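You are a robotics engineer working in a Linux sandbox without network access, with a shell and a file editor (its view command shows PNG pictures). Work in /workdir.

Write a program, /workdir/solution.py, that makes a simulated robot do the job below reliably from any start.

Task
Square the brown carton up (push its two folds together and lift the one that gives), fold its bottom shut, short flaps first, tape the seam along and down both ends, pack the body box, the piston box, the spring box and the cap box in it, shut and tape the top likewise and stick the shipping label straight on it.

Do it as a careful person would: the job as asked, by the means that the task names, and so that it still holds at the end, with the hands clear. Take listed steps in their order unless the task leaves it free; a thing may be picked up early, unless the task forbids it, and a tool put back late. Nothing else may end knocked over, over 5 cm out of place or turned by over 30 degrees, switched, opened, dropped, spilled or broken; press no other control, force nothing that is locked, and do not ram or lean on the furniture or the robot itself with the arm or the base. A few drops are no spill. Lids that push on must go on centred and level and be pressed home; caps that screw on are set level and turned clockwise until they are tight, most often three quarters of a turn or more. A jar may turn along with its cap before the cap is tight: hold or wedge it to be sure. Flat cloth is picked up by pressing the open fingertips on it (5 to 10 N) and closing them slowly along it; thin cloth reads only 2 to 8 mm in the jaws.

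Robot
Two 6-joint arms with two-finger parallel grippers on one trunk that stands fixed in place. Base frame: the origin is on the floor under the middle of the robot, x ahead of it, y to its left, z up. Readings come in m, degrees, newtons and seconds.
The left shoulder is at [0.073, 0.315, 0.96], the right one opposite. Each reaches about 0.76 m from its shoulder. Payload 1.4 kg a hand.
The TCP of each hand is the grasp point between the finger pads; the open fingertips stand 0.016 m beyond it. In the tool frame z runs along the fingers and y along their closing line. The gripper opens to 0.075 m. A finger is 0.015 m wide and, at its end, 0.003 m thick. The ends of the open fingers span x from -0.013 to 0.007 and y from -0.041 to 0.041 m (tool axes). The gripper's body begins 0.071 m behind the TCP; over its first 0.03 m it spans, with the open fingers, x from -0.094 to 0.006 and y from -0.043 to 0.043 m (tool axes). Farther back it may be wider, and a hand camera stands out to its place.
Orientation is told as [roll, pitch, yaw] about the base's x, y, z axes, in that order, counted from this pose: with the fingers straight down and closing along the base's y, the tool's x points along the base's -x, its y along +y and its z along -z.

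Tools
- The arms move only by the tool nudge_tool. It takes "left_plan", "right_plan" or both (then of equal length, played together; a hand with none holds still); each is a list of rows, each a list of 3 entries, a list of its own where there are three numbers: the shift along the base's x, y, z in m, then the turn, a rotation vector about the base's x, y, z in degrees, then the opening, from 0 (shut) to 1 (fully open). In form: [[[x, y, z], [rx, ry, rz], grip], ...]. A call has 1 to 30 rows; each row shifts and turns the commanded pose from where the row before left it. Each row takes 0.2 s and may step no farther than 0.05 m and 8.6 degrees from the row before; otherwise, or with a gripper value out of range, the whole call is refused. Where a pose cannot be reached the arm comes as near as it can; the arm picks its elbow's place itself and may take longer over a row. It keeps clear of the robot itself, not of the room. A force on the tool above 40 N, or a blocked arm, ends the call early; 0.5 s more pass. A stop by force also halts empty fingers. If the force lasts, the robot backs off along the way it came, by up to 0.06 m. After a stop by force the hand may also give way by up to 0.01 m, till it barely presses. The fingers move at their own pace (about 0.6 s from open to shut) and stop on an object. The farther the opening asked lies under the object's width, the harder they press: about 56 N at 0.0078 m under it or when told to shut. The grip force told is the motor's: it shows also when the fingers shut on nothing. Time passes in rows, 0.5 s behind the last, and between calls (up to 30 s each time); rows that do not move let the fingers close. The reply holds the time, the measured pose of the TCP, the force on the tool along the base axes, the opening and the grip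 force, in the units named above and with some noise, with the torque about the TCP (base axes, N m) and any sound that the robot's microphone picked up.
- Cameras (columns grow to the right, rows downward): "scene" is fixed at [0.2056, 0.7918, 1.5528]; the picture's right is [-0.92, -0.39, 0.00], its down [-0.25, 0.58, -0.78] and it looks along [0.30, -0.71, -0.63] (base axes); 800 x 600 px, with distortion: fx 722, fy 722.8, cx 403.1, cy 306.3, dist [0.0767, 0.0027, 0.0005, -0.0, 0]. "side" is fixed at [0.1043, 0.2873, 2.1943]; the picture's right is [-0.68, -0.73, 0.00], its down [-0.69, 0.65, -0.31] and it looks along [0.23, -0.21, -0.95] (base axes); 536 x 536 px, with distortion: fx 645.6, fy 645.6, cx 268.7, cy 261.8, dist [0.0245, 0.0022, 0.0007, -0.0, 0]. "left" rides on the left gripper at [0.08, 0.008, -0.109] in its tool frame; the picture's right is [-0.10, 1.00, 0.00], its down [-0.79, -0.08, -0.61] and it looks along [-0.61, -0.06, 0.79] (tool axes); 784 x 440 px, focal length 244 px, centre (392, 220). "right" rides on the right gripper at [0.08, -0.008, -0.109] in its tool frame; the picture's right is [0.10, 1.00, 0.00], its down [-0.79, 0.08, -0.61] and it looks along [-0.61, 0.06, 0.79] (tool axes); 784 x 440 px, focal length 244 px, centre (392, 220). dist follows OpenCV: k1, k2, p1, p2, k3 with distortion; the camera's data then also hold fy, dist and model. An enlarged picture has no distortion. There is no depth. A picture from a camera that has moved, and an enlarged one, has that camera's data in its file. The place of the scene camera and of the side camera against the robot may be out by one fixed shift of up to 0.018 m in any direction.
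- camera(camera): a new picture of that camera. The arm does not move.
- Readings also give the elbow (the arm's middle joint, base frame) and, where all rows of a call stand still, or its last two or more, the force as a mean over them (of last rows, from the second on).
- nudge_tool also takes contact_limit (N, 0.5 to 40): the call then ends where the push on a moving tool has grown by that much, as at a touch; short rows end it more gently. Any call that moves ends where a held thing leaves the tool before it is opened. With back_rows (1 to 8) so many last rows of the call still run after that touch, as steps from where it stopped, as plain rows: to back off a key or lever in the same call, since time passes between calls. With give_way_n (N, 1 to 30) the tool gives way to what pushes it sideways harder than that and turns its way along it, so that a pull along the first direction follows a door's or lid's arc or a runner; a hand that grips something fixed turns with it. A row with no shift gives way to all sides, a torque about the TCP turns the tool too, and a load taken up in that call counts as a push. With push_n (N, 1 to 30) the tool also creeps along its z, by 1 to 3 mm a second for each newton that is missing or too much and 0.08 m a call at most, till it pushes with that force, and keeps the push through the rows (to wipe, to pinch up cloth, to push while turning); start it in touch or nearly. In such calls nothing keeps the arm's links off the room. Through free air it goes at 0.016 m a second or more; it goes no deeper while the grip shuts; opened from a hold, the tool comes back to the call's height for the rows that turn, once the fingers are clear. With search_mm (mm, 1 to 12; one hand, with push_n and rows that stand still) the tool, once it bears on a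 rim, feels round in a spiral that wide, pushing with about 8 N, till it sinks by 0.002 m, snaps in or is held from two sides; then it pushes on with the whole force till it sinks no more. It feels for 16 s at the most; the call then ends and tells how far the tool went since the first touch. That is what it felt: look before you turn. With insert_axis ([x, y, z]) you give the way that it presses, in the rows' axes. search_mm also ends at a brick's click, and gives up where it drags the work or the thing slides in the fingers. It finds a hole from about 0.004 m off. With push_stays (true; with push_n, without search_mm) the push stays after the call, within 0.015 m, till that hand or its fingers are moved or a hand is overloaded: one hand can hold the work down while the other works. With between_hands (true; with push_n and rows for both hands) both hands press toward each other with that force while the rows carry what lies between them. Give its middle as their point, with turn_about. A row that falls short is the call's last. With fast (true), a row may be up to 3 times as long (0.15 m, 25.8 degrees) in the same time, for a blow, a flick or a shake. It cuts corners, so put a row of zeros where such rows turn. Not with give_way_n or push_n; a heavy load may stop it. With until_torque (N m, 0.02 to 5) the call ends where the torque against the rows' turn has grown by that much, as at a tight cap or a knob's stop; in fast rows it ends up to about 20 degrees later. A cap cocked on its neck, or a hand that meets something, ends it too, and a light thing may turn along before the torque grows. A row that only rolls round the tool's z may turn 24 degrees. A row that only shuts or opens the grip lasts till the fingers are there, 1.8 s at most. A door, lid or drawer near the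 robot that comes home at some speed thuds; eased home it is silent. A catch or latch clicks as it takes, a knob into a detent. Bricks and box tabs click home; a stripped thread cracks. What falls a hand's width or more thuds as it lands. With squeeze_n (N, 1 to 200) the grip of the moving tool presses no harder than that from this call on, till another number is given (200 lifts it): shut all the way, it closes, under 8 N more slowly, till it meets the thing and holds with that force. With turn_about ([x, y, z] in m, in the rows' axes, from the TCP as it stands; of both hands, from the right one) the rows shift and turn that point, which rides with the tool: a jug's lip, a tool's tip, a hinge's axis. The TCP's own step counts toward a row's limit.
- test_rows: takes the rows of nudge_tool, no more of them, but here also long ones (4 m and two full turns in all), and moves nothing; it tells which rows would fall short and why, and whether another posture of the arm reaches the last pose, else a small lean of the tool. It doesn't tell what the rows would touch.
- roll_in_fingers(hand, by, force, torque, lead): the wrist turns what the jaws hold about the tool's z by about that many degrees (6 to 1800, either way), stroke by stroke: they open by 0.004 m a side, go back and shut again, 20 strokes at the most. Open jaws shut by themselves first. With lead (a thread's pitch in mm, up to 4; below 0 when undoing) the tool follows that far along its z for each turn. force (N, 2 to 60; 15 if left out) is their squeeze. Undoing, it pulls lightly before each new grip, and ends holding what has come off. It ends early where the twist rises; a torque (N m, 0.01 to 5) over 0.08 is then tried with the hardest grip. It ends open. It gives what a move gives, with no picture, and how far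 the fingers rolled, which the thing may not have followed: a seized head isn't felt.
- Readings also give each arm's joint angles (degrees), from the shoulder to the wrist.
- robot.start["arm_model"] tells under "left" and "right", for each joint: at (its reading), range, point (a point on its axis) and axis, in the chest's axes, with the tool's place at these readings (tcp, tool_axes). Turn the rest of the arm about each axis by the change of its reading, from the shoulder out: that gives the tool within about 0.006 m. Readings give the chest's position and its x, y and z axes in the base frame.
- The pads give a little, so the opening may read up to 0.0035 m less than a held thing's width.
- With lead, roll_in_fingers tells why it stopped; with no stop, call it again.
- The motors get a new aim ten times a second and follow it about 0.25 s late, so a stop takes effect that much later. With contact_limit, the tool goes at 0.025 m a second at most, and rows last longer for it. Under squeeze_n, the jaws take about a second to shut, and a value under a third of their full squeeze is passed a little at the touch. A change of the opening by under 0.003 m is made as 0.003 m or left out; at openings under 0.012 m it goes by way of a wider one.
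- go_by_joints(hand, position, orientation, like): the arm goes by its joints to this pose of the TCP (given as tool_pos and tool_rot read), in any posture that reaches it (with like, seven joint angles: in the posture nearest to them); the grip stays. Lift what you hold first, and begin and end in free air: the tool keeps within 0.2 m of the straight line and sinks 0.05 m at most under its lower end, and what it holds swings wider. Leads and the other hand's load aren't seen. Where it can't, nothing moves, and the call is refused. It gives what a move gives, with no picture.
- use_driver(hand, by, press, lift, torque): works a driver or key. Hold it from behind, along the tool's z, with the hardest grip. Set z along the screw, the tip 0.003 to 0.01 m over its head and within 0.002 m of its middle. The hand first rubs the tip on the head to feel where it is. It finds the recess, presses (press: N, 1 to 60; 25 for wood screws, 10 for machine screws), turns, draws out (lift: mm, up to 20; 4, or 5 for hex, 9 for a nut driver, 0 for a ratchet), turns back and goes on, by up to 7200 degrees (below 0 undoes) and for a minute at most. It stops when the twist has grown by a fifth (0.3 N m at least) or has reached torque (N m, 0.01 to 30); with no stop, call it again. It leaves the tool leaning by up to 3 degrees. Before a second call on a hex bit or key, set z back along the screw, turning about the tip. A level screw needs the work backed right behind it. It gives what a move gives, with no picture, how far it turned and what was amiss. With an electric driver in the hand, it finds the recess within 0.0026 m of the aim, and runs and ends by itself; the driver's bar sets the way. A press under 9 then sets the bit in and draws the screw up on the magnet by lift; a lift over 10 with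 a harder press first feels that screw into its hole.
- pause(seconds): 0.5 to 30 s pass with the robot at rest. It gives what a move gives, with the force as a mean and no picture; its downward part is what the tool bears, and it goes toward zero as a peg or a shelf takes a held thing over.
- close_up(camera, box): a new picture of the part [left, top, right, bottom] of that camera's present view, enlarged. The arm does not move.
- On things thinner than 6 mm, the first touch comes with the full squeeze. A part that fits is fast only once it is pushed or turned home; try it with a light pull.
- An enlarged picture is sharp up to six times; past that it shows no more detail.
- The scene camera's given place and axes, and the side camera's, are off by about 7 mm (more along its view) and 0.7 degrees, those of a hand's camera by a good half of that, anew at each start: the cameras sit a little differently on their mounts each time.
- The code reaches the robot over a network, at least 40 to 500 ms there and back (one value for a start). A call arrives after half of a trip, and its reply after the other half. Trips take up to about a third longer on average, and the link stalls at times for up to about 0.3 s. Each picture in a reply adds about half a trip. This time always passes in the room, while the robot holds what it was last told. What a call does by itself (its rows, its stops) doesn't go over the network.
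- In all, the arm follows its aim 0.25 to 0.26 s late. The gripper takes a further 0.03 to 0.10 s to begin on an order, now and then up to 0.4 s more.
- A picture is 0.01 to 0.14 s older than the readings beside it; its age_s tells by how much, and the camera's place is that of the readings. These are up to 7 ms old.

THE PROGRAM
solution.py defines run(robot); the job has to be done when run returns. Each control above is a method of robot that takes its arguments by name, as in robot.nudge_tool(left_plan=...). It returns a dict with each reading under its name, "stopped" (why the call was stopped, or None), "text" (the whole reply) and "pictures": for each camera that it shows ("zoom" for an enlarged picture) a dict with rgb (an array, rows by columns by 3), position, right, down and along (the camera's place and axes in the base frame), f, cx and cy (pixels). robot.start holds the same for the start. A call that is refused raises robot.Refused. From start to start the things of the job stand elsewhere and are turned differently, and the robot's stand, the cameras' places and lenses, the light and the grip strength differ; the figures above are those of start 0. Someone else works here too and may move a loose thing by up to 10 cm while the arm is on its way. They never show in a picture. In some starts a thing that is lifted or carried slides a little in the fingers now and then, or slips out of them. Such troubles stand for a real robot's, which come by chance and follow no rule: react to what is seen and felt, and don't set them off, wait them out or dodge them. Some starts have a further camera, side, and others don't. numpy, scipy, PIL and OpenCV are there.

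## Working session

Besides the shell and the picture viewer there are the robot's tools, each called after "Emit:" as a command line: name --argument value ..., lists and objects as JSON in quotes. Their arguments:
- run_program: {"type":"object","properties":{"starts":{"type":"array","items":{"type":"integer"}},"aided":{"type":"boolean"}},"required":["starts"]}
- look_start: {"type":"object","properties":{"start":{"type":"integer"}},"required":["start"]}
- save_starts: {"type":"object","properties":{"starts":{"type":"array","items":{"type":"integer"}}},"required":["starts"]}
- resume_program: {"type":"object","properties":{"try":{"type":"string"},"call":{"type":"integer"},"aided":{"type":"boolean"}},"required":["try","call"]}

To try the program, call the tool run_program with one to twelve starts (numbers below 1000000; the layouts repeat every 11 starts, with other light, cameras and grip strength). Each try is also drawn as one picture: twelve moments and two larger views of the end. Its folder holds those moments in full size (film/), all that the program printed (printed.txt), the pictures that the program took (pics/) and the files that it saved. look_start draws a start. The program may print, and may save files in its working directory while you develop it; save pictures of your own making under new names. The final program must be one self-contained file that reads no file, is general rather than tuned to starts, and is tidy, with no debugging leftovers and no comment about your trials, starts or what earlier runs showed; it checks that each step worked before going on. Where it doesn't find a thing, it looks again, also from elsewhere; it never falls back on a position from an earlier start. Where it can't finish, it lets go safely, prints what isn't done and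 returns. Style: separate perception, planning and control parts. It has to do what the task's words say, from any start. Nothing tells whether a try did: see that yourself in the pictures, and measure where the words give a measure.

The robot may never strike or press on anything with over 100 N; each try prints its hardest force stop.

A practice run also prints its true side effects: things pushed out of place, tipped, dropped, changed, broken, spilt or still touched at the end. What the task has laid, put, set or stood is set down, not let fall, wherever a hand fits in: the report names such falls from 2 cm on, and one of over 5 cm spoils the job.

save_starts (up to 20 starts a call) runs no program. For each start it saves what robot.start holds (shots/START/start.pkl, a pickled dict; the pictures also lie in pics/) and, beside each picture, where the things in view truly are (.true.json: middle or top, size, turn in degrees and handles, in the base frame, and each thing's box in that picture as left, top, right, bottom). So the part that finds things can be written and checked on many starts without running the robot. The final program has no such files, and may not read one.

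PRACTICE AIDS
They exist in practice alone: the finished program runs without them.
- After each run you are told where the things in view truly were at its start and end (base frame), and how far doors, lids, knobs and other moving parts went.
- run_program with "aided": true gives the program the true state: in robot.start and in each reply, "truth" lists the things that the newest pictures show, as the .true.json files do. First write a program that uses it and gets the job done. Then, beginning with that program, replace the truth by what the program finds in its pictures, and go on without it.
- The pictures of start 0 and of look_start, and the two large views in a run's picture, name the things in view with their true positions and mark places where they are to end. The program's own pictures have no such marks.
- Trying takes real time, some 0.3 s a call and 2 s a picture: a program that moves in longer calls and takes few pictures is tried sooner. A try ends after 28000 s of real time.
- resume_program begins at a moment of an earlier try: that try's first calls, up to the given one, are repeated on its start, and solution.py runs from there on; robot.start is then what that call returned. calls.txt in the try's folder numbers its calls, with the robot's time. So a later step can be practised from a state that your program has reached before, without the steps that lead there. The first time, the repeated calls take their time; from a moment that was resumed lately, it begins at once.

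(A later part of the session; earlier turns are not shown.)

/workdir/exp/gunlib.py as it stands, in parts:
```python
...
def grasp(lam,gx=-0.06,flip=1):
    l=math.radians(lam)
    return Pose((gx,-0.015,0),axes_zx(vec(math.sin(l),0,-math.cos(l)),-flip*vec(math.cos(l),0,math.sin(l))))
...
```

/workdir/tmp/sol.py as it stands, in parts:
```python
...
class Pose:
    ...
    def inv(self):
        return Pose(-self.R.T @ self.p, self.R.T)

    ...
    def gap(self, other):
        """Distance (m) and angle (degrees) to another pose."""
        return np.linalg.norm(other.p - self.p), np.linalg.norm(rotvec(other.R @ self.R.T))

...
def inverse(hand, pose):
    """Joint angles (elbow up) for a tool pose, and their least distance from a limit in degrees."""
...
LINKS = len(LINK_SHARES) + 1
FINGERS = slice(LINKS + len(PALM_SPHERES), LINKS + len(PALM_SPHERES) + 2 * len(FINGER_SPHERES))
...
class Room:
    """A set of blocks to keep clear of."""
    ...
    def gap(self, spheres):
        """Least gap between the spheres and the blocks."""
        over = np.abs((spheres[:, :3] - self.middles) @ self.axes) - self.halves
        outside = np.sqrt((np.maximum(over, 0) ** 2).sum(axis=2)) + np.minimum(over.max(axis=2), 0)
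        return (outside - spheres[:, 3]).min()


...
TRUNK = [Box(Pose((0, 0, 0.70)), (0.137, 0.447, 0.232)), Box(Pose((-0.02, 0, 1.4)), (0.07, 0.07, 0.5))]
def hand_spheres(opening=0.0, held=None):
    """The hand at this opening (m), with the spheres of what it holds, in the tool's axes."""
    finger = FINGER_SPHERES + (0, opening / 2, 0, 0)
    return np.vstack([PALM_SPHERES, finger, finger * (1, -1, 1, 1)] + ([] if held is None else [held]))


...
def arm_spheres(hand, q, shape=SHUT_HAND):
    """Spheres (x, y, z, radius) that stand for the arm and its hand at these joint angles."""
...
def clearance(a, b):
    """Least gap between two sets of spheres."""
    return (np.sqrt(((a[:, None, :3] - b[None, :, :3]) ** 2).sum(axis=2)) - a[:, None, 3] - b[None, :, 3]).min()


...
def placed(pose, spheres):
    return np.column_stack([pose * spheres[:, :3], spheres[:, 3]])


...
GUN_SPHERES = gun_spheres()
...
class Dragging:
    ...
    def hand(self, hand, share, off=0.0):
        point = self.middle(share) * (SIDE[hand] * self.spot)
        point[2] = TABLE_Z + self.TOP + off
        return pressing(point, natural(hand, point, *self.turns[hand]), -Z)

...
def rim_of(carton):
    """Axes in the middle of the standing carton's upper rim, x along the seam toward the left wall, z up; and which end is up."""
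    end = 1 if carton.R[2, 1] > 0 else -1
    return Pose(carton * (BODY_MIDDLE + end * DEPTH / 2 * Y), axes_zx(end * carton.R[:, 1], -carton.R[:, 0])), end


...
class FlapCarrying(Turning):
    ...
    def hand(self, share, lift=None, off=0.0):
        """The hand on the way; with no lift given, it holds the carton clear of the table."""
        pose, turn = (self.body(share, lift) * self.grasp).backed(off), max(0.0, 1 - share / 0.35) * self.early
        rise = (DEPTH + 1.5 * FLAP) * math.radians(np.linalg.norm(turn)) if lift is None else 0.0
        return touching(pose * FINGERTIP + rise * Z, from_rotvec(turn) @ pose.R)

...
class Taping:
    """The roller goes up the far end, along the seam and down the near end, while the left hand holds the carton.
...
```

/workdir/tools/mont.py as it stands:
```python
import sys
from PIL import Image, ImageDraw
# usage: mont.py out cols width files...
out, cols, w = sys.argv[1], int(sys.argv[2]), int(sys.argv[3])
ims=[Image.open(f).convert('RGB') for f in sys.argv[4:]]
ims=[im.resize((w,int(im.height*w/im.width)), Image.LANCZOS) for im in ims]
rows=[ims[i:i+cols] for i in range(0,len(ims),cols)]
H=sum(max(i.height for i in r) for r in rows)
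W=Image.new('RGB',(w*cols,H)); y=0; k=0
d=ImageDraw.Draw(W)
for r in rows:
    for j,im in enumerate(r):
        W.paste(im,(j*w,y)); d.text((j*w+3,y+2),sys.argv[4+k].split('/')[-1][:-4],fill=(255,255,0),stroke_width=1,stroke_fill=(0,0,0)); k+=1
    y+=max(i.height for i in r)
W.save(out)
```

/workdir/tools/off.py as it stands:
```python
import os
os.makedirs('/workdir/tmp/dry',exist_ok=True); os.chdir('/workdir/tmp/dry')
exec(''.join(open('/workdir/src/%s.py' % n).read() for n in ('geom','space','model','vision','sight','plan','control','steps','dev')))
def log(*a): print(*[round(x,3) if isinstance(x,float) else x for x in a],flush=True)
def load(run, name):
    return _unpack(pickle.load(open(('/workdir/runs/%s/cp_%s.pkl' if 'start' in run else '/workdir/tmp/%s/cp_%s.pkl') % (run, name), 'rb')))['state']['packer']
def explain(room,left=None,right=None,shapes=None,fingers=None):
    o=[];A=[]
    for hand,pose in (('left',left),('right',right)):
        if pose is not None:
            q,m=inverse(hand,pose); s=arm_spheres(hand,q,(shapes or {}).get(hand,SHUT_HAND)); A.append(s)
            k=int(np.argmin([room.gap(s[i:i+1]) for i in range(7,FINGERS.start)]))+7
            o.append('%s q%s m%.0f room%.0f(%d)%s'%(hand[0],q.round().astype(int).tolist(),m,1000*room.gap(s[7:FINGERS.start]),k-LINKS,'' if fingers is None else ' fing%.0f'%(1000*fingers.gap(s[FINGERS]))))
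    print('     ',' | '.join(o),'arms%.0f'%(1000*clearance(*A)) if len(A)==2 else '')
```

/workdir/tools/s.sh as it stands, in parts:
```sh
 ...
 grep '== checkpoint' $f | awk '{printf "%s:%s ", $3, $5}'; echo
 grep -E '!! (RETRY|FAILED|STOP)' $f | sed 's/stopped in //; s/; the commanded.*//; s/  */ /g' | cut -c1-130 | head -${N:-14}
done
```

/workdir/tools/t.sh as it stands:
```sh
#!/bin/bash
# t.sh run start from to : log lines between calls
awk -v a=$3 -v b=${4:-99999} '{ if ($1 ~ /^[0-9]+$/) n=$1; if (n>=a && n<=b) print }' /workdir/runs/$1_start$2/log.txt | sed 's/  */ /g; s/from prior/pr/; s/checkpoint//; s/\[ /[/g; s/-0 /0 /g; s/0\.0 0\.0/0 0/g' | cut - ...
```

```bash
cd /workdir; cat > tmp/o4.py <<'EOF'
exec(open('/workdir/tools/off.py').read())
np.set_printoptions(suppress=True, linewidth=200)
for run, cp in (('071_start33','long-1'),('071_start41','long-1'),('071_start37','long1'),('071_start34','long-1'),('071_start35','long-1'),('071_start35','long1'),('071_start39','long-1'),('071_start39','long1'),('071_start38','long-1'),('071_start40','long-1'),('071_start42','long-1')):
    P = load(run, cp); w = P.world
    vals = {'33':(14,7.7,58.7,.06,80,-41.8,-61.6),'41':(12.67,0,54,.06,80,-37,-63.9),'37':(14,4,54,-.01,78,-54,-68.5)}.get(run[-2:], (14,8,55,.06,80,-41,-62))
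    plan = Taping(rim_of(w.carton)[0], P.taping_grasp, *vals)
    print(run, cp, 'rim', plan.rim.p.round(3), round(math.degrees(math.atan2(plan.rim.R[1,0], plan.rim.R[0,0]))))
    gun = hand_spheres(0.022, placed(plan.grasp.inv(), GUN_SPHERES))
    L = arm_spheres('left', inverse('left', plan.steady)[0])
    for tilt in (58, 50, 46, 42, 34, 28):
        h = plan.hand(plan.END + 0.0004 * (46 - tilt), -plan.DROP, tilt)
        q, m = inverse('right', h); s = arm_spheres('right', q, gun)
        tr = Room(TRUNK); k = 7 + int(np.argmin([tr.gap(s[i:i+1]) for i in range(7, FINGERS.stop)]))
        own = clearance(s[:5], s[LINKS:FINGERS.stop])
        print('   ', tilt, h.p.round(3), q.round().astype(int), 'm%.0f' % m, 'trunk %.0f (%d)' % (1000 * tr.gap(s[7:FINGERS.stop]), k - LINKS), 'own %.0f' % (1000 * own), 'other %.0f' % (1000 * clearance(s[:FINGERS.stop], L)))
EOF
python3 tmp/o4.py
```

```text
071_start33 long-1 rim [0.518 0.029 0.912] 168
    58 [0.261 0.083 0.991] [ 64   2 152 -61  81 -59] m23 trunk 52 (-4) own 195 other 130
    50 [0.278 0.079 1.01 ] [ 59  -3 148 -52  76 -51] m27 trunk 81 (-4) own 207 other 135
    46 [0.287 0.077 1.019] [ 57  -4 146 -47  74 -47] m29 trunk 91 (-4) own 213 other 138
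    42 [0.297 0.075 1.027] [ 54  -5 143 -44  71 -44] m32 trunk 98 (-5) own 219 other 141
    34 [0.318 0.071 1.04 ] [ 49  -5 138 -38  65 -37] m37 trunk 114 (-5) own 231 other 148
    28 [0.335 0.067 1.048] [ 46  -3 134 -34  61 -31] m41 trunk 124 (-6) own 241 other 147
071_start41 long-1 rim [0.482 0.008 0.912] 167
    58 [0.226 0.067 0.991] [ 74  -5 156 -55  96 -58] m19 trunk 32 (-3) own 179 other 123
    50 [0.242 0.063 1.011] [ 68 -11 152 -44  90 -51] m23 trunk 51 (-3) own 190 other 128
    46 [0.252 0.061 1.019] [ 65 -13 150 -39  86 -47] m25 trunk 62 (-3) own 196 other 131
    42 [0.261 0.059 1.027] [ 62 -14 147 -35  83 -44] m28 trunk 74 (-3) own 203 other 135
    34 [0.282 0.054 1.041] [ 56 -15 142 -28  75 -37] m33 trunk 94 (-4) own 216 other 142
    28 [0.299 0.05  1.048] [ 51 -13 138 -24  70 -32] m37 trunk 110 (-5) own 227 other 145
071_start37 long1 rim [0.526 0.011 0.84 ] 155
    58 [0.287 0.122 0.92 ] [ 73  26 138 -65 112 -56] m23 trunk -4 (-2) own 229 other 111
    50 [0.302 0.114 0.94 ] [ 69  19 137 -56 106 -48] m32 trunk 32 (-2) own 236 other 113
    46 [0.311 0.11  0.949] [ 67  16 137 -51 103 -44] m37 trunk 50 (-3) own 239 other 115
    42 [0.32  0.106 0.957] [ 64  13 136 -47 100 -41] m39 trunk 65 (-6) own 242 other 119
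    34 [0.34  0.097 0.97 ] [ 59  10 133 -40  93 -34] m42 trunk 84 (-6) own 247 other 122
    28 [0.355 0.089 0.978] [ 55   9 131 -35  87 -30] m44 trunk 98 (-6) own 252 other 122
071_start34 long-1 rim [ 0.5   -0.019  0.912] 161
    58 [0.251 0.065 0.991] [ 74  -3 151 -49 107 -56] m24 trunk 29 (-3) own 196 other 123
    50 [0.267 0.06  1.011] [ 69  -9 147 -37 100 -49] m28 trunk 50 (-3) own 206 other 129
    46 [0.276 0.057 1.02 ] [ 66 -11 144 -32  96 -46] m31 trunk 61 (-4) own 211 other 132
    42 [0.286 0.053 1.028] [ 63 -12 142 -28  93 -43] m33 trunk 71 (-4) own 217 other 135
    34 [0.306 0.046 1.041] [ 56 -13 137 -20  84 -36] m38 trunk 94 (-4) own 229 other 143
    28 [0.322 0.041 1.049] [ 51 -12 133 -16  78 -32] m42 trunk 109 (-5) own 236 other 144
071_start35 long-1 rim [ 0.473 -0.026  0.912] 169
    58 [0.214 0.023 0.991] [ 75 -20 163 -44  99 -58] m12 trunk 27 (-1) own 151 other 152
    50 [0.231 0.02  1.011] [ 68 -25 157 -31  91 -51] m18 trunk 52 (-1) own 164 other 156
    46 [0.24  0.018 1.02 ] [ 64 -27 154 -26  87 -48] m21 trunk 65 (-2) own 171 other 158
    42 [0.25  0.016 1.028] [ 60 -27 151 -22  82 -45] m24 trunk 79 (-2) own 179 other 160
    34 [0.271 0.012 1.041] [ 53 -25 145 -15  73 -39] m30 trunk 104 (-3) own 194 other 163
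    28 [0.288 0.008 1.049] [ 47 -23 140 -11  67 -35] m35 trunk 120 (-4) own 207 other 157
071_start35 long1 rim [ 0.486 -0.016  0.84 ] 152
    58 [0.252 0.104 0.919] [ 79  23 143 -67 120 -54] m21 trunk -10 (-2) own 216 other 102
    50 [0.267 0.096 0.939] [ 75  15 144 -57 115 -46] m31 trunk 20 (-2) own 218 other 109
    46 [0.275 0.091 0.948] [ 73  11 143 -53 111 -43] m32 trunk 34 (-2) own 220 other 114
    42 [0.284 0.087 0.956] [ 70   8 143 -48 108 -39] m32 trunk 45 (-5) own 222 other 118
    34 [0.303 0.077 0.969] [ 64   3 141 -41 100 -33] m34 trunk 66 (-5) own 226 other 128
    28 [0.318 0.069 0.977] [ 59   1 139 -37  94 -28] m36 trunk 83 (-5) own 230 other 132
071_start39 long-1 rim [ 0.478 -0.007  0.912] 170
    58 [0.22  0.035 0.991] [ 73 -16 161 -46  97 -58] m14 trunk 32 (-1) own 159 other 150
    50 [0.236 0.032 1.01 ] [ 67 -21 155 -33  89 -51] m20 trunk 56 (-2) own 173 other 153
    46 [0.246 0.031 1.019] [ 63 -22 152 -28  85 -48] m23 trunk 69 (-2) own 180 other 155
    42 [0.255 0.029 1.027] [ 60 -23 149 -24  81 -45] m26 trunk 80 (-3) own 188 other 158
    34 [0.277 0.025 1.04 ] [ 53 -21 142 -17  72 -39] m33 trunk 104 (-4) own 204 other 161
    28 [0.293 0.022 1.048] [ 48 -19 138 -13  66 -35] m37 trunk 119 (-4) own 216 other 155
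071_start39 long1 rim [0.494 0.012 0.84 ] 157
    58 [0.251 0.111 0.919] [ 78  23 144 -68 114 -55] m20 trunk -11 (-2) own 215 other 106
    50 [0.267 0.104 0.938] [ 73  15 144 -58 108 -48] m30 trunk 20 (-2) own 220 other 113
    46 [0.275 0.101 0.947] [ 71  12 143 -53 105 -44] m32 trunk 36 (-2) own 222 other 117
    42 [0.284 0.097 0.955] [ 68   9 142 -49 102 -41] m33 trunk 51 (-5) own 225 other 121
    34 [0.304 0.088 0.968] [ 62   5 140 -41  94 -34] m35 trunk 72 (-5) own 231 other 131
    28 [0.32  0.082 0.976] [ 58   3 137 -37  88 -29] m38 trunk 88 (-5) own 236 other 135
071_start38 long-1 rim [0.495 0.001 0.912] 163
    58 [0.243 0.075 0.991] [ 73  -2 152 -54 100 -57] m23 trunk 33 (-3) own 193 other 125
    50 [0.26 0.07 1.01] [ 68  -8 148 -43  94 -50] m27 trunk 53 (-3) own 203 other 130
    46 [0.269 0.067 1.019] [ 65 -10 146 -38  91 -47] m29 trunk 64 (-4) own 209 other 133
    42 [0.278 0.064 1.027] [ 62 -11 144 -34  87 -43] m31 trunk 73 (-4) own 214 other 137
    34 [0.299 0.058 1.04 ] [ 56 -12 139 -27  80 -36] m36 trunk 94 (-4) own 227 other 144
    28 [0.315 0.053 1.048] [ 51 -11 135 -23  74 -32] m40 trunk 109 (-5) own 234 other 144
071_start40 long-1 rim [ 0.491 -0.029  0.912] 163
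    58 [0.24  0.046 0.991] [ 74  -9 156 -48 104 -57] m19 trunk 31 (-2) own 177 other 132
    50 [0.256 0.041 1.01 ] [ 68 -15 151 -36  97 -50] m24 trunk 52 (-3) own 188 other 137
    46 [0.265 0.038 1.019] [ 65 -17 149 -31  93 -46] m26 trunk 63 (-3) own 194 other 140
    42 [0.275 0.035 1.027] [ 61 -18 146 -26  89 -43] m29 trunk 75 (-3) own 200 other 143
    34 [0.295 0.029 1.04 ] [ 54 -18 141 -19  81 -37] m34 trunk 98 (-4) own 213 other 150
    28 [0.312 0.024 1.048] [ 49 -17 137 -15  74 -33] m38 trunk 115 (-4) own 224 other 147
071_start42 long-1 rim [0.495 0.001 0.912] 162
    58 [0.245 0.08  0.991] [ 73   0 152 -56  99 -58] m23 trunk 35 (-3) own 195 other 123
    50 [0.261 0.074 1.011] [ 68  -6 148 -45  93 -50] m27 trunk 54 (-3) own 205 other 128
    46 [0.27  0.071 1.02 ] [ 65  -8 146 -41  90 -46] m29 trunk 63 (-4) own 210 other 131
    42 [0.279 0.068 1.028] [ 62 -10 144 -37  87 -43] m31 trunk 73 (-4) own 215 other 135
    34 [0.3   0.062 1.041] [ 56 -11 139 -30  80 -36] m36 trunk 94 (-4) own 227 other 143
    28 [0.316 0.057 1.049] [ 51 -10 136 -26  74 -31] m39 trunk 108 (-5) own 234 other 144
```

```bash
cd /workdir; python3 tools/mont.py tmp/m.png 2 640 runs/071_start33/film/07_624s.png runs/071_start33/film/11_961s.png runs/071_start41/film/11_*.png runs/071_start36/film/11_*.png
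```

```text
(no output)
```

View /workdir/tmp/m.png

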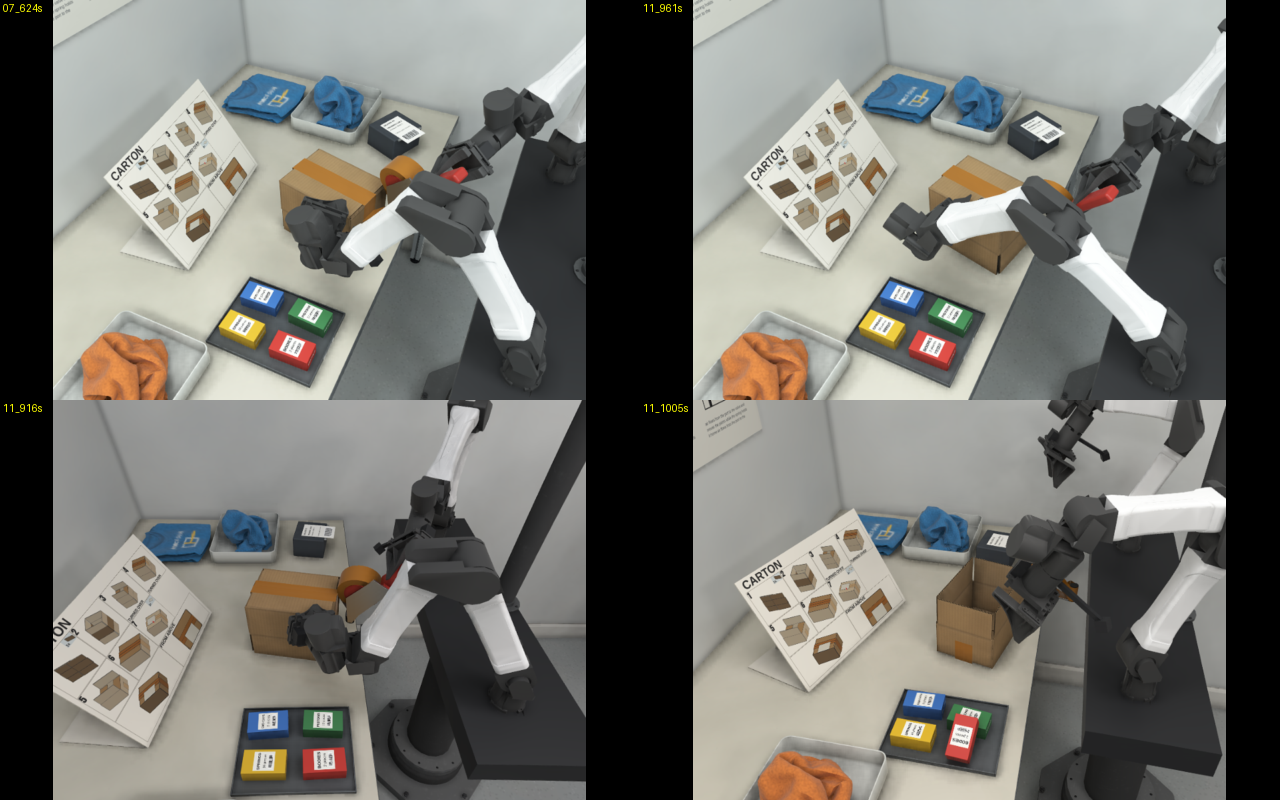

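```bash
cd /workdir; export CUT=150; tools/t.sh 071 41 339 345 | grep -v roller; echo; tools/t.sh 071 41 403 408| grep -v roller; echo; tools/t.sh 071 37 783 791| grep -v roller; echo; for s in 34 35 38 39 40 42 43; do echo -n "$s: "; grep -B1 -A1 "  tilt " runs/071_start$s/log.txt | grep -E "tilt|snap" | sed 's/  */ /g; s/\[.*heard/h/' | awk '{printf "%s ", ($1=="tilt")? $2 : "snap|"}'; echo; done
```

```text
339 move t576 L 450 68 916 e -3 1 -5/0 2 0 F 1 0 15 w0 g4:11+0,74 | R 257 54 1023 e 1 0 1/0 -1 0 F -3 1 -2 w22
 ! 339 ['heard: rip']
340 move t578 R 256 54 1009 e 1 -1 2/0 -1 0 F -4 1 -3 w22
 ! 340 ['heard: rip']
341 move t579 R 267 49 1017 e 0 -2 0/0 -1 0 F -2 0 -5 w22
 tilt 50 [106.614 0.947 -45.917]
342 move t581 R 277 46 1026 e 1 -3 1/0 -1 -1 F -2 2 -6 w22
 tilt 46 [106.72 1.724 -45.715]
343 move t582 R 287 43 1033 e 1 -2 0/0 -1 -1 F -2 2 -6 w22
 tilt 42 [106.346 1.457 -45.104]
344 move t584 R 286 34 1007 e -9 -9 -34/-5 5 0 F 0 -1 -3 w22
 !! STOP 344 stopped in row 4 (right hand): the arm was blocked; the commanded pose is now the measured one ['heard: snap', 'stopped in row 4 (right h
345 move t587 L 450 66 924 e -3 -1 3/-1 2 -1 F 0 0 0 w0 g4:11+1,74 | R 284 29 993 e -11 -13 -47/-7 6 0 F -1 0 -4 w22
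 !! STOP 345 stopped in row 9 (right hand): the arm was blocked; the commanded pose is now the measured one ['stopped in row 9 (right hand): the arm w
!! RETRY 345 seal an arm was stopped

403 move t704 R 244 59 1020 e 0 -1 -0/0 0 0 F -2 0 -4 w22
 ! 403 ['heard: rip']
404 move t706 L 460 79 916 e -3 0 -5/0 2 0 F 1 -1 15 w0 g4:10+0,70 | R 247 61 1004 e 2 -1 2/0 -1 -1 F -3 1 -3 w22
 ! 404 ['heard: rip']
405 move t707 R 247 61 989 e 2 -1 3/0 -1 -1 F -2 1 -2 w22
 ! 405 ['heard: rip']
406 move t710 R 276 51 1019 e 1 -3 2/0 -1 0 F -3 0 -6 w22
 tilt 50 [105.904 0.892 -44.505]
407 move t712 R 275 42 993 e -9 -9 -34/-5 5 0 F 0 -1 -3 w22
 !! STOP 407 stopped in row 4 (right hand): the arm was blocked; the commanded pose is now the measured one ['stopped in row 4 (right hand): the arm w
408 move t715 L 460 77 923 e -3 -1 2/-1 2 -1 F 1 0 -1 w0 g4:10+1,70 | R 274 35 977 e -10 -15 -50/-8 7 -1 F -1 0 -4 w22
 !! STOP 408 stopped in row 9 (right hand): the arm was blocked; the commanded pose is now the measured one ['stopped in row 9 (right hand): the arm w
!! RETRY 408 seal an arm was stopped

783 move t1462 R 394 -297 771 e -1 0 -0/0 0 0 F 0 0 0 w54
784 move t1464 R 392 -297 768 e -3 -1 -3/0 0 0 F -1 0 0 w22
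785 move t1467 R 397 -297 854 e 1 -1 -2/0 0 0 F 1 0 -4 w22
 plan tape [13.99 3.93 54. -0.01 78.07 -54.35 -68.51] 0.038
786 tape_far t1477 R 649 -50 1011 e -2 0 -3/0 1 0 F -2 0 -5 w22
787 move t1478 R 640 -46 974 e 1 -1 -11/0 1 -1 F 2 0 -4 w22
788 move t1480 R 636 -52 966 e -3 -8 -19/-2 3 -2 F 2 -1 -3 w22
 !! STOP 788 stopped in row 2 (right hand): the arm was blocked; the commanded pose is now the measured one ['stopped in row 2 (right hand): the arm w
789 move t1483 L 452 46 852 e -6 5 -9/1 2 0 F 2 0 15 w28 g4:10+1,100 | R 631 -43 968 e -9 1 -16/-1 3 1 F -1 0 -4 w22
790 move t1485 R 633 -50 961 e -6 -6 -24/-2 5 -2 F 1 0 -3 w22
 !! STOP 790 stopped in row 2 (right hand): the arm was blocked; the commanded pose is now the measured one ['stopped in row 2 (right hand): the arm w
791 move t1488 L 464 41 862 e 6 0 1/0 -1 0 F -1 0 4 w28 g4:10+1,100 | R 630 -52 959 e -9 -8 -26/-2 5 -1 F 1 0 -3 w22
 !! STOP 791 stopped in row 10 (right hand): the arm was blocked; the commanded pose is now the measured one ['stopped in row 10 (right hand): the arm
!! RETRY 791 seal an arm was stopped

34: 50 46 42 snap| 38 50 46 42 snap| 38 50 46 42 snap| 38 
35: 50 46 42 snap| 38 50 46 42 snap| 38 
38: 50 46 42 snap| 38 50 46 42 snap| 38 
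39: 50 46 42 snap| 38 50 46 42 snap| 38 
40: 50 46 42 snap| 38 50 46 42 snap| 38 
42: 50 46 snap| 42 50 46 42 snap| 38 
43: 50 46 42 snap| 38 snap| 50 
```

```bash
cd /workdir; sed -n 14,254p src/control.py
```

```text
class Arms:
    """Moves the two soft arms, aiming off so that they stand where wanted and push as wanted."""

    def __init__(self, robot):
        self.robot = robot
        self.reading = robot.start
        self.offset = {hand: np.zeros(9) for hand in SIDE}
        self.order = {hand: self._told(hand) for hand in SIDE}
        self.goal = {hand: (self.pose(hand), NO_FORCE) for hand in SIDE}
        self.drag = {hand: np.zeros(6) for hand in SIDE}
        self.trim = {hand: np.zeros(6) for hand in SIDE}
        self.grip = {hand: min(1.0, self.width(hand) / FULL_OPENING) for hand in SIDE}
        self.point = {hand: FINGERTIP for hand in SIDE}
        self.load = {hand: None for hand in SIDE}
        self.held = {hand: None for hand in SIDE}
        self.astray = set()
        self.sounds = ''

    def _told(self, hand):
        return Pose(self.reading[hand + '_tool_pos'], from_rpy(self.reading[hand + '_tool_rot']))

    def joints(self, hand):
        return true_joints(hand, self._told(hand), self.offset[hand])

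    def pose(self, hand):
        return forward(hand, self.joints(hand))

    def tip(self, hand):
        return self.pose(hand) * self.point[hand]

    def touch(self, hand):
        """Where the tip of a pushing hand is: the links give a little, which the readings do not show."""
        return self.tip(hand) - HIDDEN_GIVE * self.goal[hand][1]

    def width(self, hand):
        return self.reading[hand + '_width']

    def force(self, hand):
        return np.array(self.reading[hand + '_force'], float)

    def heard(self, sound):
        """Whether there was this sound since the last time of asking."""
        sounds, self.sounds = self.sounds, ''
        return sound in sounds

    def idle(self):
        """The hands that neither hold nor push anything."""
        return [hand for hand in SIDE if not self.goal[hand][1].any() and self.held[hand] is None and self.load[hand] is None]

    def shape(self, hand):
        return hand_spheres(self.width(hand), self.held[hand])

    def spheres(self, hand):
        return arm_spheres(hand, self.joints(hand), self.shape(hand))

    def _bearing(self, hand, q):
        """The joints' torques that carry the hand's load."""
        middle, weight = self.load[hand] or (FINGERTIP, 0.0)
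        return jacobian(hand, q, middle)[2] * weight

    def _rebase(self, hand):
        """A stop makes the arm's pose its order; a load has pulled it down a little since."""
        q = self.joints(hand)
        self.order[hand] = told_pose(hand, q + np.degrees(self._bearing(hand, q) / JOINT_STIFFNESS), self.offset[hand])
        self.goal[hand] = self.pose(hand), NO_FORCE
        self.astray.add(hand)

    def _regain(self, hand):
        """Make sure of the order of an arm in free air that has been stopped."""
        order = self.order[hand]
        try:
            self.reading = self.robot.go_by_joints(hand=hand, position=order.p.tolist(), orientation=to_rpy(order.R).tolist(),
                                                   like=list(self.reading[hand + '_joint angles']))
            self.astray.discard(hand)
        except self.robot.Refused:
            pass
        log('   ! regain', _N[0], hand, hand not in self.astray, self.pose(hand).gap(self.goal[hand][0]))  #DEV

    def _aimed(self, hand, q, step, force):
        """The order under which the arm, arriving by this step, stands at q and pushes with this force."""
        self.drag[hand] = np.clip(self.drag[hand] + step / 0.15, -1, 1)
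        slope = jacobian(hand, q, self.point[hand])[:3]
        torque = slope.T @ force
        torque *= MAX_GIVE / max(MAX_GIVE, np.linalg.norm(slope @ (torque / JOINT_STIFFNESS)))
        torque = torque + self._bearing(hand, q)
        GIVE.append((hand, np.degrees(torque / JOINT_STIFFNESS), step, np.linalg.norm(jacobian(hand, q, np.zeros(3))[:3] @ (torque / JOINT_STIFFNESS))))  #DEV
        return told_pose(hand, q + np.degrees(torque / JOINT_STIFFNESS) + JOINT_DRAG * self.drag[hand] + self.trim[hand], self.offset[hand])

    def _play(self, ways, grips, hold, stride=0.049, **options):
        """Run lists of (joint angles, force), one for each moving hand. Gives the reason if they did not run to the end."""
        orders = {hand: [] for hand in ways}
        for hand, way in ways.items():
            last = inverse(hand, self.goal[hand][0])[0]
            for q, force in way:
                orders[hand].append(self._aimed(hand, q, q - last, force))
                last = q
            self.goal[hand] = (forward(hand, last), way[-1][1])
            self.grip[hand] = grips.get(hand, self.grip[hand])
        plans, passed = {hand: [] for hand in ways}, {hand: [] for hand in ways}
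        for k in range(len(next(iter(orders.values())))):
            gaps = [self.order[hand].gap(orders[hand][k]) for hand in ways]
            n = max(1, *(math.ceil(max(distance, angle / 172) / stride) for distance, angle in gaps))
            for hand in ways:
                a, b = self.order[hand], orders[hand][k]
                plans[hand] += [[((b.p - a.p) / n).tolist(), (rotvec(b.R @ a.R.T) / n).tolist(), float(self.grip[hand])]] * n
                passed[hand] += [a.toward(b, (i + 1) / n) for i in range(n)]
                self.order[hand] = b
        for hand in ways:
            plans[hand] += [[[0.0] * 3, [0.0] * 3, float(self.grip[hand])]] * hold
        for k in range(0, len(next(iter(plans.values()))), 30):
            self.reading = self.robot.nudge_tool(**{hand + '_plan': plans[hand][k:k + 30] for hand in ways}, **options)
            text = self.reading['text']
            self.sounds += ''.join(line for line in text.splitlines() if line.startswith('heard'))
            if self.reading['stopped'] or 'out of reach' in text:
                self.order.update({hand: passed[hand][:k + 30][-1] for hand in ways})
                for hand in SIDE:
                    if self.reading['stopped'] or hand + ' hand out of reach' in text:
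                        self._rebase(hand)
                trace(self, ways)  #DEV
                return self.reading['stopped'] or 'out of reach'
        trace(self, ways)  #DEV

    def move(self, left=None, right=None, grips=None, step=0.03, turn=6.0, hold=1, **options):
        """Go in straight lines through poses, or (pose, force) pairs; two hands keep in step."""
        grips = grips or {}
        keys = {hand: [key if isinstance(key, tuple) else (key, NO_FORCE) for key in (way if isinstance(way, list) else [way])]
                for hand, way in (('left', left), ('right', right)) if way is not None}
        count = max([len(way) for way in keys.values()] + [1])
        for hand in grips:
            keys.setdefault(hand, [self.goal[hand]])
        keys = {hand: [self.goal[hand]] + way + way[-1:] * (count - len(way)) for hand, way in keys.items()}
        ways = {hand: [] for hand in keys}
        for k in range(count):
            legs = {hand: way[k:k + 2] for hand, way in keys.items()}
            n = max(1, *(math.ceil(max(*(np.array(a.gap(b)) / (step, turn)), np.linalg.norm(g - f) / 2.5) - 1e-6)
                         for (a, f), (b, g) in legs.values()))
            for hand, ((a, f), (b, g)) in legs.items():
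                ways[hand] += [(inverse(hand, a.toward(b, s))[0], f + s * (g - f)) for s in np.arange(1, n + 1) / n]
        self._follow(ways, grips, hold, **options)

    def _follow(self, ways, grips, hold, **options):
        """Run these ways. After a harmless stop, go on once more, slowly, from where the arms have got to."""
        pushing = {hand: (inverse(hand, pose)[0], force) for hand, (pose, force) in self.goal.items() if force.any()}
        stop = self._play(ways, grips, hold, **options)
        if stop and 'force' not in stop and not ('held thing' in stop and any(self.load.values())):
            reached = np.argmin(sum(np.abs([q - self.joints(hand) for q, _ in way]).max(axis=1) for hand, way in ways.items()))
            rest = {hand: way[reached:] for hand, way in ways.items()}
            kept = {hand: [key] * len(next(iter(rest.values()))) for hand, key in pushing.items()}
            stop = self._play({**kept, **rest}, grips, hold, **{**options, 'stride': 0.012})
        if stop and stop != 'out of reach':
            raise Failed('an arm was stopped')

    def steer(self, keys, extra, spare):
        """Go to each hand's (pose, expected force), pushing with `extra` besides, and correct that by the miss, up to `spare`."""
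        self.move(**{hand: (pose, force + extra.get(hand, NO_FORCE)) for hand, (pose, force) in keys.items()}, hold=0)
        for hand, (pose, _) in keys.items():
            slope = jacobian(hand, self.joints(hand), self.point[hand])[:3]
            give = slope / JOINT_STIFFNESS @ slope.T + 0.001 * np.eye(3)
            force = extra.get(hand, NO_FORCE) + 0.7 * np.linalg.solve(give, pose * self.point[hand] - self.tip(hand))
            extra[hand] = force * spare / max(spare, np.linalg.norm(force))

    def push(self, hold=1, **forces):
        """Push with these forces from where the hands stand."""
        self.move(**{hand: (self.pose(hand), force) for hand, force in forces.items()}, hold=hold)

    def feel_down(self, *hands, reach=0.024, drift=NO_FORCE):
        """Lower hands in small steps till each meets something. Gives the heights at which they stand then."""
        free, going = {hand: self.force(hand)[2] for hand in hands}, list(hands)
        for _ in range(round(reach / 0.002)):
            self.move(**{hand: self.goal[hand][0].shifted(0.002 * (drift - Z)) for hand in going}, step=0.001, hold=0)
            going = [hand for hand in going if self.force(hand)[2] < max(free[hand], 0) + 4 and self.pose(hand).p[2] < self.goal[hand][0].p[2] + 0.007]
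            if DRY: going = [hand for hand in going if self.tip(hand)[2] > TABLE_Z + 0.001]  #DEV
            if not going:
                return [self.tip(hand)[2] for hand in hands]
        raise Failed('a hand met nothing')

    def settle(self, *hands, within=0.0015):
        """Correct the aim of hands in free air till they stand where they were sent."""
        for _ in range(3):
            errors = {hand: inverse(hand, self.goal[hand][0])[0] - self.joints(hand) for hand in hands
                      if np.linalg.norm(self.goal[hand][0] * self.point[hand] - self.tip(hand)) > within}
            if not errors:
                return
            for hand, error in errors.items():
                onward = error * self.drag[hand] > 0.05
                self.trim[hand] = np.clip(self.trim[hand] + np.where(onward, error, 0), -1.5, 1.5)
                self.drag[hand] = np.where(np.abs(error) > 0.1, np.sign(error), self.drag[hand])
            self.move(**{hand: self.goal[hand] for hand in errors}, hold=0, stride=0.012)

    def set_grip(self, hold=3, **grips):
        self.move(grips=grips, hold=hold)

    def wait(self, seconds):
        self.reading = self.robot.pause(seconds=seconds)

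    def travel(self, room, left=None, right=None, grips=None):
        """Go through free air to these poses, round the room's blocks and each other."""
        grips = grips or {}
        goals = {hand: pose for hand, pose in (('left', left), ('right', right)) if pose is not None}
        for hand in goals:
            self.trim[hand] = np.zeros(6)
            if hand in self.astray:
                self._regain(hand)
        shapes = {hand: hand_spheres(max(self.width(hand), FULL_OPENING * grips.get(hand, 0)), self.held[hand]) for hand in SIDE}
        options = []
        for turns in itertools.permutations(goals):
            spheres, ways, gap = {hand: self.spheres(hand) for hand in SIDE}, {}, 1.0
            for hand in turns:
                ways[hand], least = route(hand, self.pose(hand), goals[hand], room, shapes[hand], spheres[OTHER[hand]])
                spheres[hand], gap = arm_spheres(hand, ways[hand][-1], shapes[hand]), min(gap, least)
            options.append((gap, ways))
            if gap > 0.012:
                break
        gap, ways = max(options, key=lambda option: option[0])
        if gap < 0.012: log('   !! route gap', round(gap, 3), list(ways))  #DEV
        ends = [arm_spheres(hand, ways[hand][-1], shapes[hand]) if hand in ways else self.spheres(hand) for hand in SIDE]
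        if min(gap, clearance(*ends)) < -0.01:
            raise Failed('there is no free way for the arms')
        count = max(len(way) for way in ways.values())
        together = {hand: way + way[-1:] * (count - len(way)) for hand, way in ways.items()}
        legs = [{hand: way} for hand, way in ways.items()]
        if len(ways) == 2 and all(clearance(arm_spheres('left', a, shapes['left']), arm_spheres('right', b, shapes['right'])) > 0.05
                                  for a, b in zip(together['left'], together['right'])):
            legs = [together]
        shutting = {hand: grip for hand, grip in grips.items() if grip < self.grip[hand]}
        opening = {hand: grip for hand, grip in grips.items() if hand not in shutting}
        for leg in legs:
            if self._play({hand: [(q, NO_FORCE) for q in way] for hand, way in leg.items()}, opening, 1):
                raise Failed('an arm was stopped on its way')
        for hand, pose in goals.items():
            if self.pose(hand).gap(pose)[0] > 0.025:
                self._regain(hand)
        if shutting:
            self.move(grips=shutting, hold=2)

    def picture(self, camera, box=None):
        reply = self.robot.camera(camera=camera) if box is None else self.robot.close_up(camera=camera, box=[int(v) for v in box])
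        seen(self, reply)  #DEV
        return reply['pictures'][camera if box is None else 'zoom']
```

```bash
cd /workdir; grep -n "GIVE" src/*.py | cut -c1-220; sed -n 1,12p src/control.py; grep -n "def trace" -A26 src/dev.py | cut -c1-220
```

```text
src/control.py:9:MAX_GIVE, HIDDEN_GIVE = 0.105, 0.0007
src/control.py:48:        return self.tip(hand) - HIDDEN_GIVE * self.goal[hand][1]
src/control.py:99:        torque *= MAX_GIVE / max(MAX_GIVE, np.linalg.norm(slope @ (torque / JOINT_STIFFNESS)))
src/control.py:101:        GIVE.append((hand, np.degrees(torque / JOINT_STIFFNESS), step, np.linalg.norm(jacobian(hand, q, np.zeros(3))[:3] @ (torque / JOINT_STIFFNESS))))  #DEV
src/dev.py:25:QUIET = [False]; WORLD = []; GIVE = []
src/dev.py:33:        g = max([x for x in GIVE if x[0] == h], key=lambda x: np.abs(x[1] + 1.25 * x[2]).max(), default=None)
src/dev.py:37:    GIVE.clear()


# ---------------------------------------------------------------------------
# Control
# ---------------------------------------------------------------------------

JOINT_DRAG = np.array([0.22, 0.9, 0.45, 0.45, 0.58, 0.42])
NO_FORCE = np.zeros(3)
MAX_GIVE, HIDDEN_GIVE = 0.105, 0.0007


class Failed(Exception):
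26:def trace(arms, ways):
27-    r = arms.reading
28-    f = lambda v, k=1: ' '.join('%.0f' % (k * x) for x in v)
29-    out = []
30-    for h, way in ways.items():
31-        P, W = arms.pose(h), forward(h, way[-1][0])
32-        out.append('%s %s e %s/%s F %s w%.0f' % (h[0].upper(), f(P.p, 1000), f(P.p - W.p, 1000), f(rotvec(P.R @ W.R.T)), f(r[h + '_force']), 1000 * r[h + '_width']))
33-        g = max([x for x in GIVE if x[0] == h], key=lambda x: np.abs(x[1] + 1.25 * x[2]).max(), default=None)
34-        if g and np.abs(g[1]).max() > 8: out[-1] += ' g%d:%.0f%+.0f,%.0f' % (np.abs(g[1] + 1.25 * g[2]).argmax() + 1, g[1][np.abs(g[1] + 1.25 * g[2]).argmax()], 1.25 * g[2][np.abs(g[1] + 1.25 * g[2]).argmax()], 1000 *
35-        m = min(inverse(h, forward(h, q))[1] for q, _ in way)
36-        if m < 2: log('   !! margin', _N[0], h, round(m, 1), way[-1][0].round())
37-    GIVE.clear()
38-    if not QUIET[0]: log(_N[0], sys._getframe(3).f_code.co_name[:8], 't%.0f' % r['clock'], ' | '.join(out))
39-    extra = [l[:150] for l in r['text'].split('\n') if l and not l.startswith(('left_', 'right_', 'chest', 'clock', 'left joints', 'right joints', 'stops so far'))]
40-    if extra or r['stopped']:
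41-        log('   !! STOP' if r['stopped'] else '   !', _N[0], (r['stopped'] or '')[:110], extra)
42-    n = len(next(iter(ways.values())))
43-    c = min(clearance(*[arm_spheres(h, ways[h][i][0] if h in ways else arms.joints(h), arms.shape(h)) for h in SIDE]) for i in range(n))
44-    if WORLD and WORLD[0].edge and sys._getframe(3).f_code.co_name not in ('steer', 'bend', 'push', 'lift_fold', 'pinch', 'carry_by_flap', 'fold_long_flaps', 'fold_short_flaps'):
45-        room = WORLD[0].room()
46-        for h, way in ways.items():
47-            g = min(room.gap(arm_spheres(h, q, arms.shape(h))[7:FINGERS.start]) for q, _ in way[-1:] + way[::3])
48-            if g < 0: log('   !! body', _N[0], sys._getframe(3).f_code.co_name, h, round(g, 3))
49-    if c < 0.02: log('   !! arms', _N[0], round(c, 3))
50-def seen(arms, reply):
51-    pass
52-_CAMS = {}
```

```bash
cd /workdir; for f in runs/0[4-7]*_start*/log.txt; do grep -B1 -E "STOP.*blocked" $f | grep -v '^--' | sed 's/  */ /g; s/; the commanded.*//; s/stopped in //; s/the arm was //' | awk -v f=${f:5:11} '/STOP/{print f, prev, "##", $4,$5,$6,$8,$9,$10,$11} {prev=$0}' ; done | sed 's/_start/ /' | cut -c1-200 | tail -60
```

```text
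042 5/ 320 leave_go t552 L 626 -19 881 e 30 -25 94/-35 5 26 F 0 -0 1 w47 ## row 23 (left blocked (hand on something
042 5/ 354 pack t621 L 631 -18 948 e 53 -10 149/-40 4 32 F -0 0 3 w47 ## row 16 (left blocked (hand on something
042 5/ 356 leave_go t629 L 631 -26 948 e 53 -18 161/-42 7 29 F -2 1 1 w47 ## row 30 (left blocked (hand on something
068 22 318 settle t608 R 638 -39 1037 e 2 -3 -20/-1 3 -2 F 1 -1 -4 w22 ## row 1 (right blocked   
068 27 614 bend t1359 L 450 159 871 e 15 17 23/3 -4 -1 F -0 -0 5 w60 | R 394 84 863 e 7 11 16/4 -2 -0 F 1 -1 2 w60 ## row 16 (right blocked (hand on something
069 33 320 move t645 R 295 55 991 e -11 -7 -36/-4 7 0 F -0 -0 -5 w22 ## row 6 (right blocked   
069 33 325 move t656 L 514 82 976 e 27 -4 55/-4 -11 -1 F -0 1 0 w0 | R 411 47 1099 e 16 7 -7/-0 -0 -2 F 0 -0 -3 w22 ## row 7 (right blocked   
069 33 326 move t658 L 487 86 921 e -1 0 -0/-0 -0 -0 F -0 -0 -0 w0 | R 398 44 1102 e 3 4 -4/0 1 0 F 0 -1 -2 w22 ## row 8 (right blocked   
069 37 521 move t1056 R 282 31 1004 e -13 -8 -35/-5 6 1 F -1 0 -4 w22 ## row 3 (right blocked   
069 41 362 move t657 R 276 64 988 e -8 -10 -37/-6 5 -0 F 0 0 -4 w22 ## row 4 (right blocked   
069 41 364 move t662 R 334 67 1080 e 35 -2 43/3 -11 -7 F -2 -1 0 w22 ## row 3 (right blocked   
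071 33 321 move t614 R 311 59 990 e -6 -9 -34/-5 5 -1 F 0 -0 -4 w22 ## row 4 (right blocked   
071 33 322 move t617 L 494 78 925 e -2 -1 3/-1 1 -1 F 0 -0 -0 w0 g4:10+1,76 | R 309 53 978 e -7 -14 -45/-7 6 -1 F -0 1 -4 w22 ## row 9 (right blocked   
071 33 361 tape_far t694 R 663 -19 1035 e 0 -3 -51/-2 7 -2 F -1 -1 -5 w22 ## row 30 (right blocked   
071 33 418 move t813 R 251 75 998 e -5 -9 -37/-6 5 -0 F -1 -0 -4 w22 ## row 2 (right blocked   
071 33 419 move t816 L 469 98 923 e -3 -1 2/-1 1 -1 F 1 -0 -1 w0 g4:9+2,65 | R 249 76 992 e -6 -9 -43/-7 5 0 F 0 0 -3 w22 ## row 7 (right blocked   
071 33 461 move t896 R 626 3 1029 e -3 -2 -27/-1 5 -1 F -1 -0 -3 w22 ## row 1 (right blocked   
071 33 488 move t957 R 280 70 996 e -7 -8 -37/-5 6 -0 F -1 -1 -3 w22 ## row 4 (right blocked   
071 33 489 move t961 L 520 96 935 e -7 -2 10/-2 1 -2 F 1 -0 -0 w0 g5:12+7,87 | R 278 64 993 e -9 -14 -40/-7 6 -0 F 0 1 -4 w22 ## row 12 (right blocked   
071 37 788 move t1480 R 636 -52 966 e -3 -8 -19/-2 3 -2 F 2 -1 -3 w22 ## row 2 (right blocked   
071 37 790 move t1485 R 633 -50 961 e -6 -6 -24/-2 5 -2 F 1 0 -3 w22 ## row 2 (right blocked   
071 37 791 move t1488 L 464 41 862 e 6 -0 1/-0 -1 0 F -1 0 4 w28 g4:10+1,100 | R 630 -52 959 e -9 -8 -26/-2 5 -1 F 1 -0 -3 w22 ## row 10 (right blocked   
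071 41 344 move t584 R 286 34 1007 e -9 -9 -34/-5 5 0 F -0 -1 -3 w22 ## row 4 (right blocked   
071 41 345 move t587 L 450 66 924 e -3 -1 3/-1 2 -1 F 0 0 0 w0 g4:11+1,74 | R 284 29 993 e -11 -13 -47/-7 6 0 F -1 -0 -4 w22 ## row 9 (right blocked   
071 41 407 move t712 R 275 42 993 e -9 -9 -34/-5 5 0 F 0 -1 -3 w22 ## row 4 (right blocked   
071 41 408 move t715 L 460 77 923 e -3 -1 2/-1 2 -1 F 1 -0 -1 w0 g4:10+1,70 | R 274 35 977 e -10 -15 -50/-8 7 -1 F -1 -0 -4 w22 ## row 9 (right blocked   
071 41 449 move t787 R 616 -17 1035 e -4 -4 -23/-2 5 -1 F -0 1 -3 w22 ## row 1 (right blocked   
071 41 450 move t790 L 439 28 934 e 5 -0 1/-0 -1 1 F -0 -0 0 w28 g4:10+0,99 | R 614 -17 1016 e -6 -3 -42/-2 7 -1 F -1 0 -4 w22 ## row 10 (right blocked   
071 41 515 move t913 R 261 49 1003 e -8 -10 -32/-5 5 -0 F -0 1 -3 w22 ## row 4 (right blocked   
071 41 516 move t916 L 434 93 925 e -2 -1 4/-1 1 -1 F 1 0 -0 w0 g4:10+1,66 | R 259 42 986 e -9 -16 -49/-8 6 -1 F -0 -1 -3 w22 ## row 9 (right blocked   
071 43 803 move t1235 L 614 109 855 e 1 0 2/-0 -3 -1 F -0 -0 -0 w0 g4:11-0,102 ## row 21 (left blocked (hand on something
071 43 804 move t1239 L 614 109 854 e 2 0 1/-0 1 0 F 0 -0 1 w0 g4:11+3,102 | R 607 34 1045 e 4 -3 -2/-1 0 -1 F -1 0 0 w22 ## row 12 (left blocked (hand on something
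```

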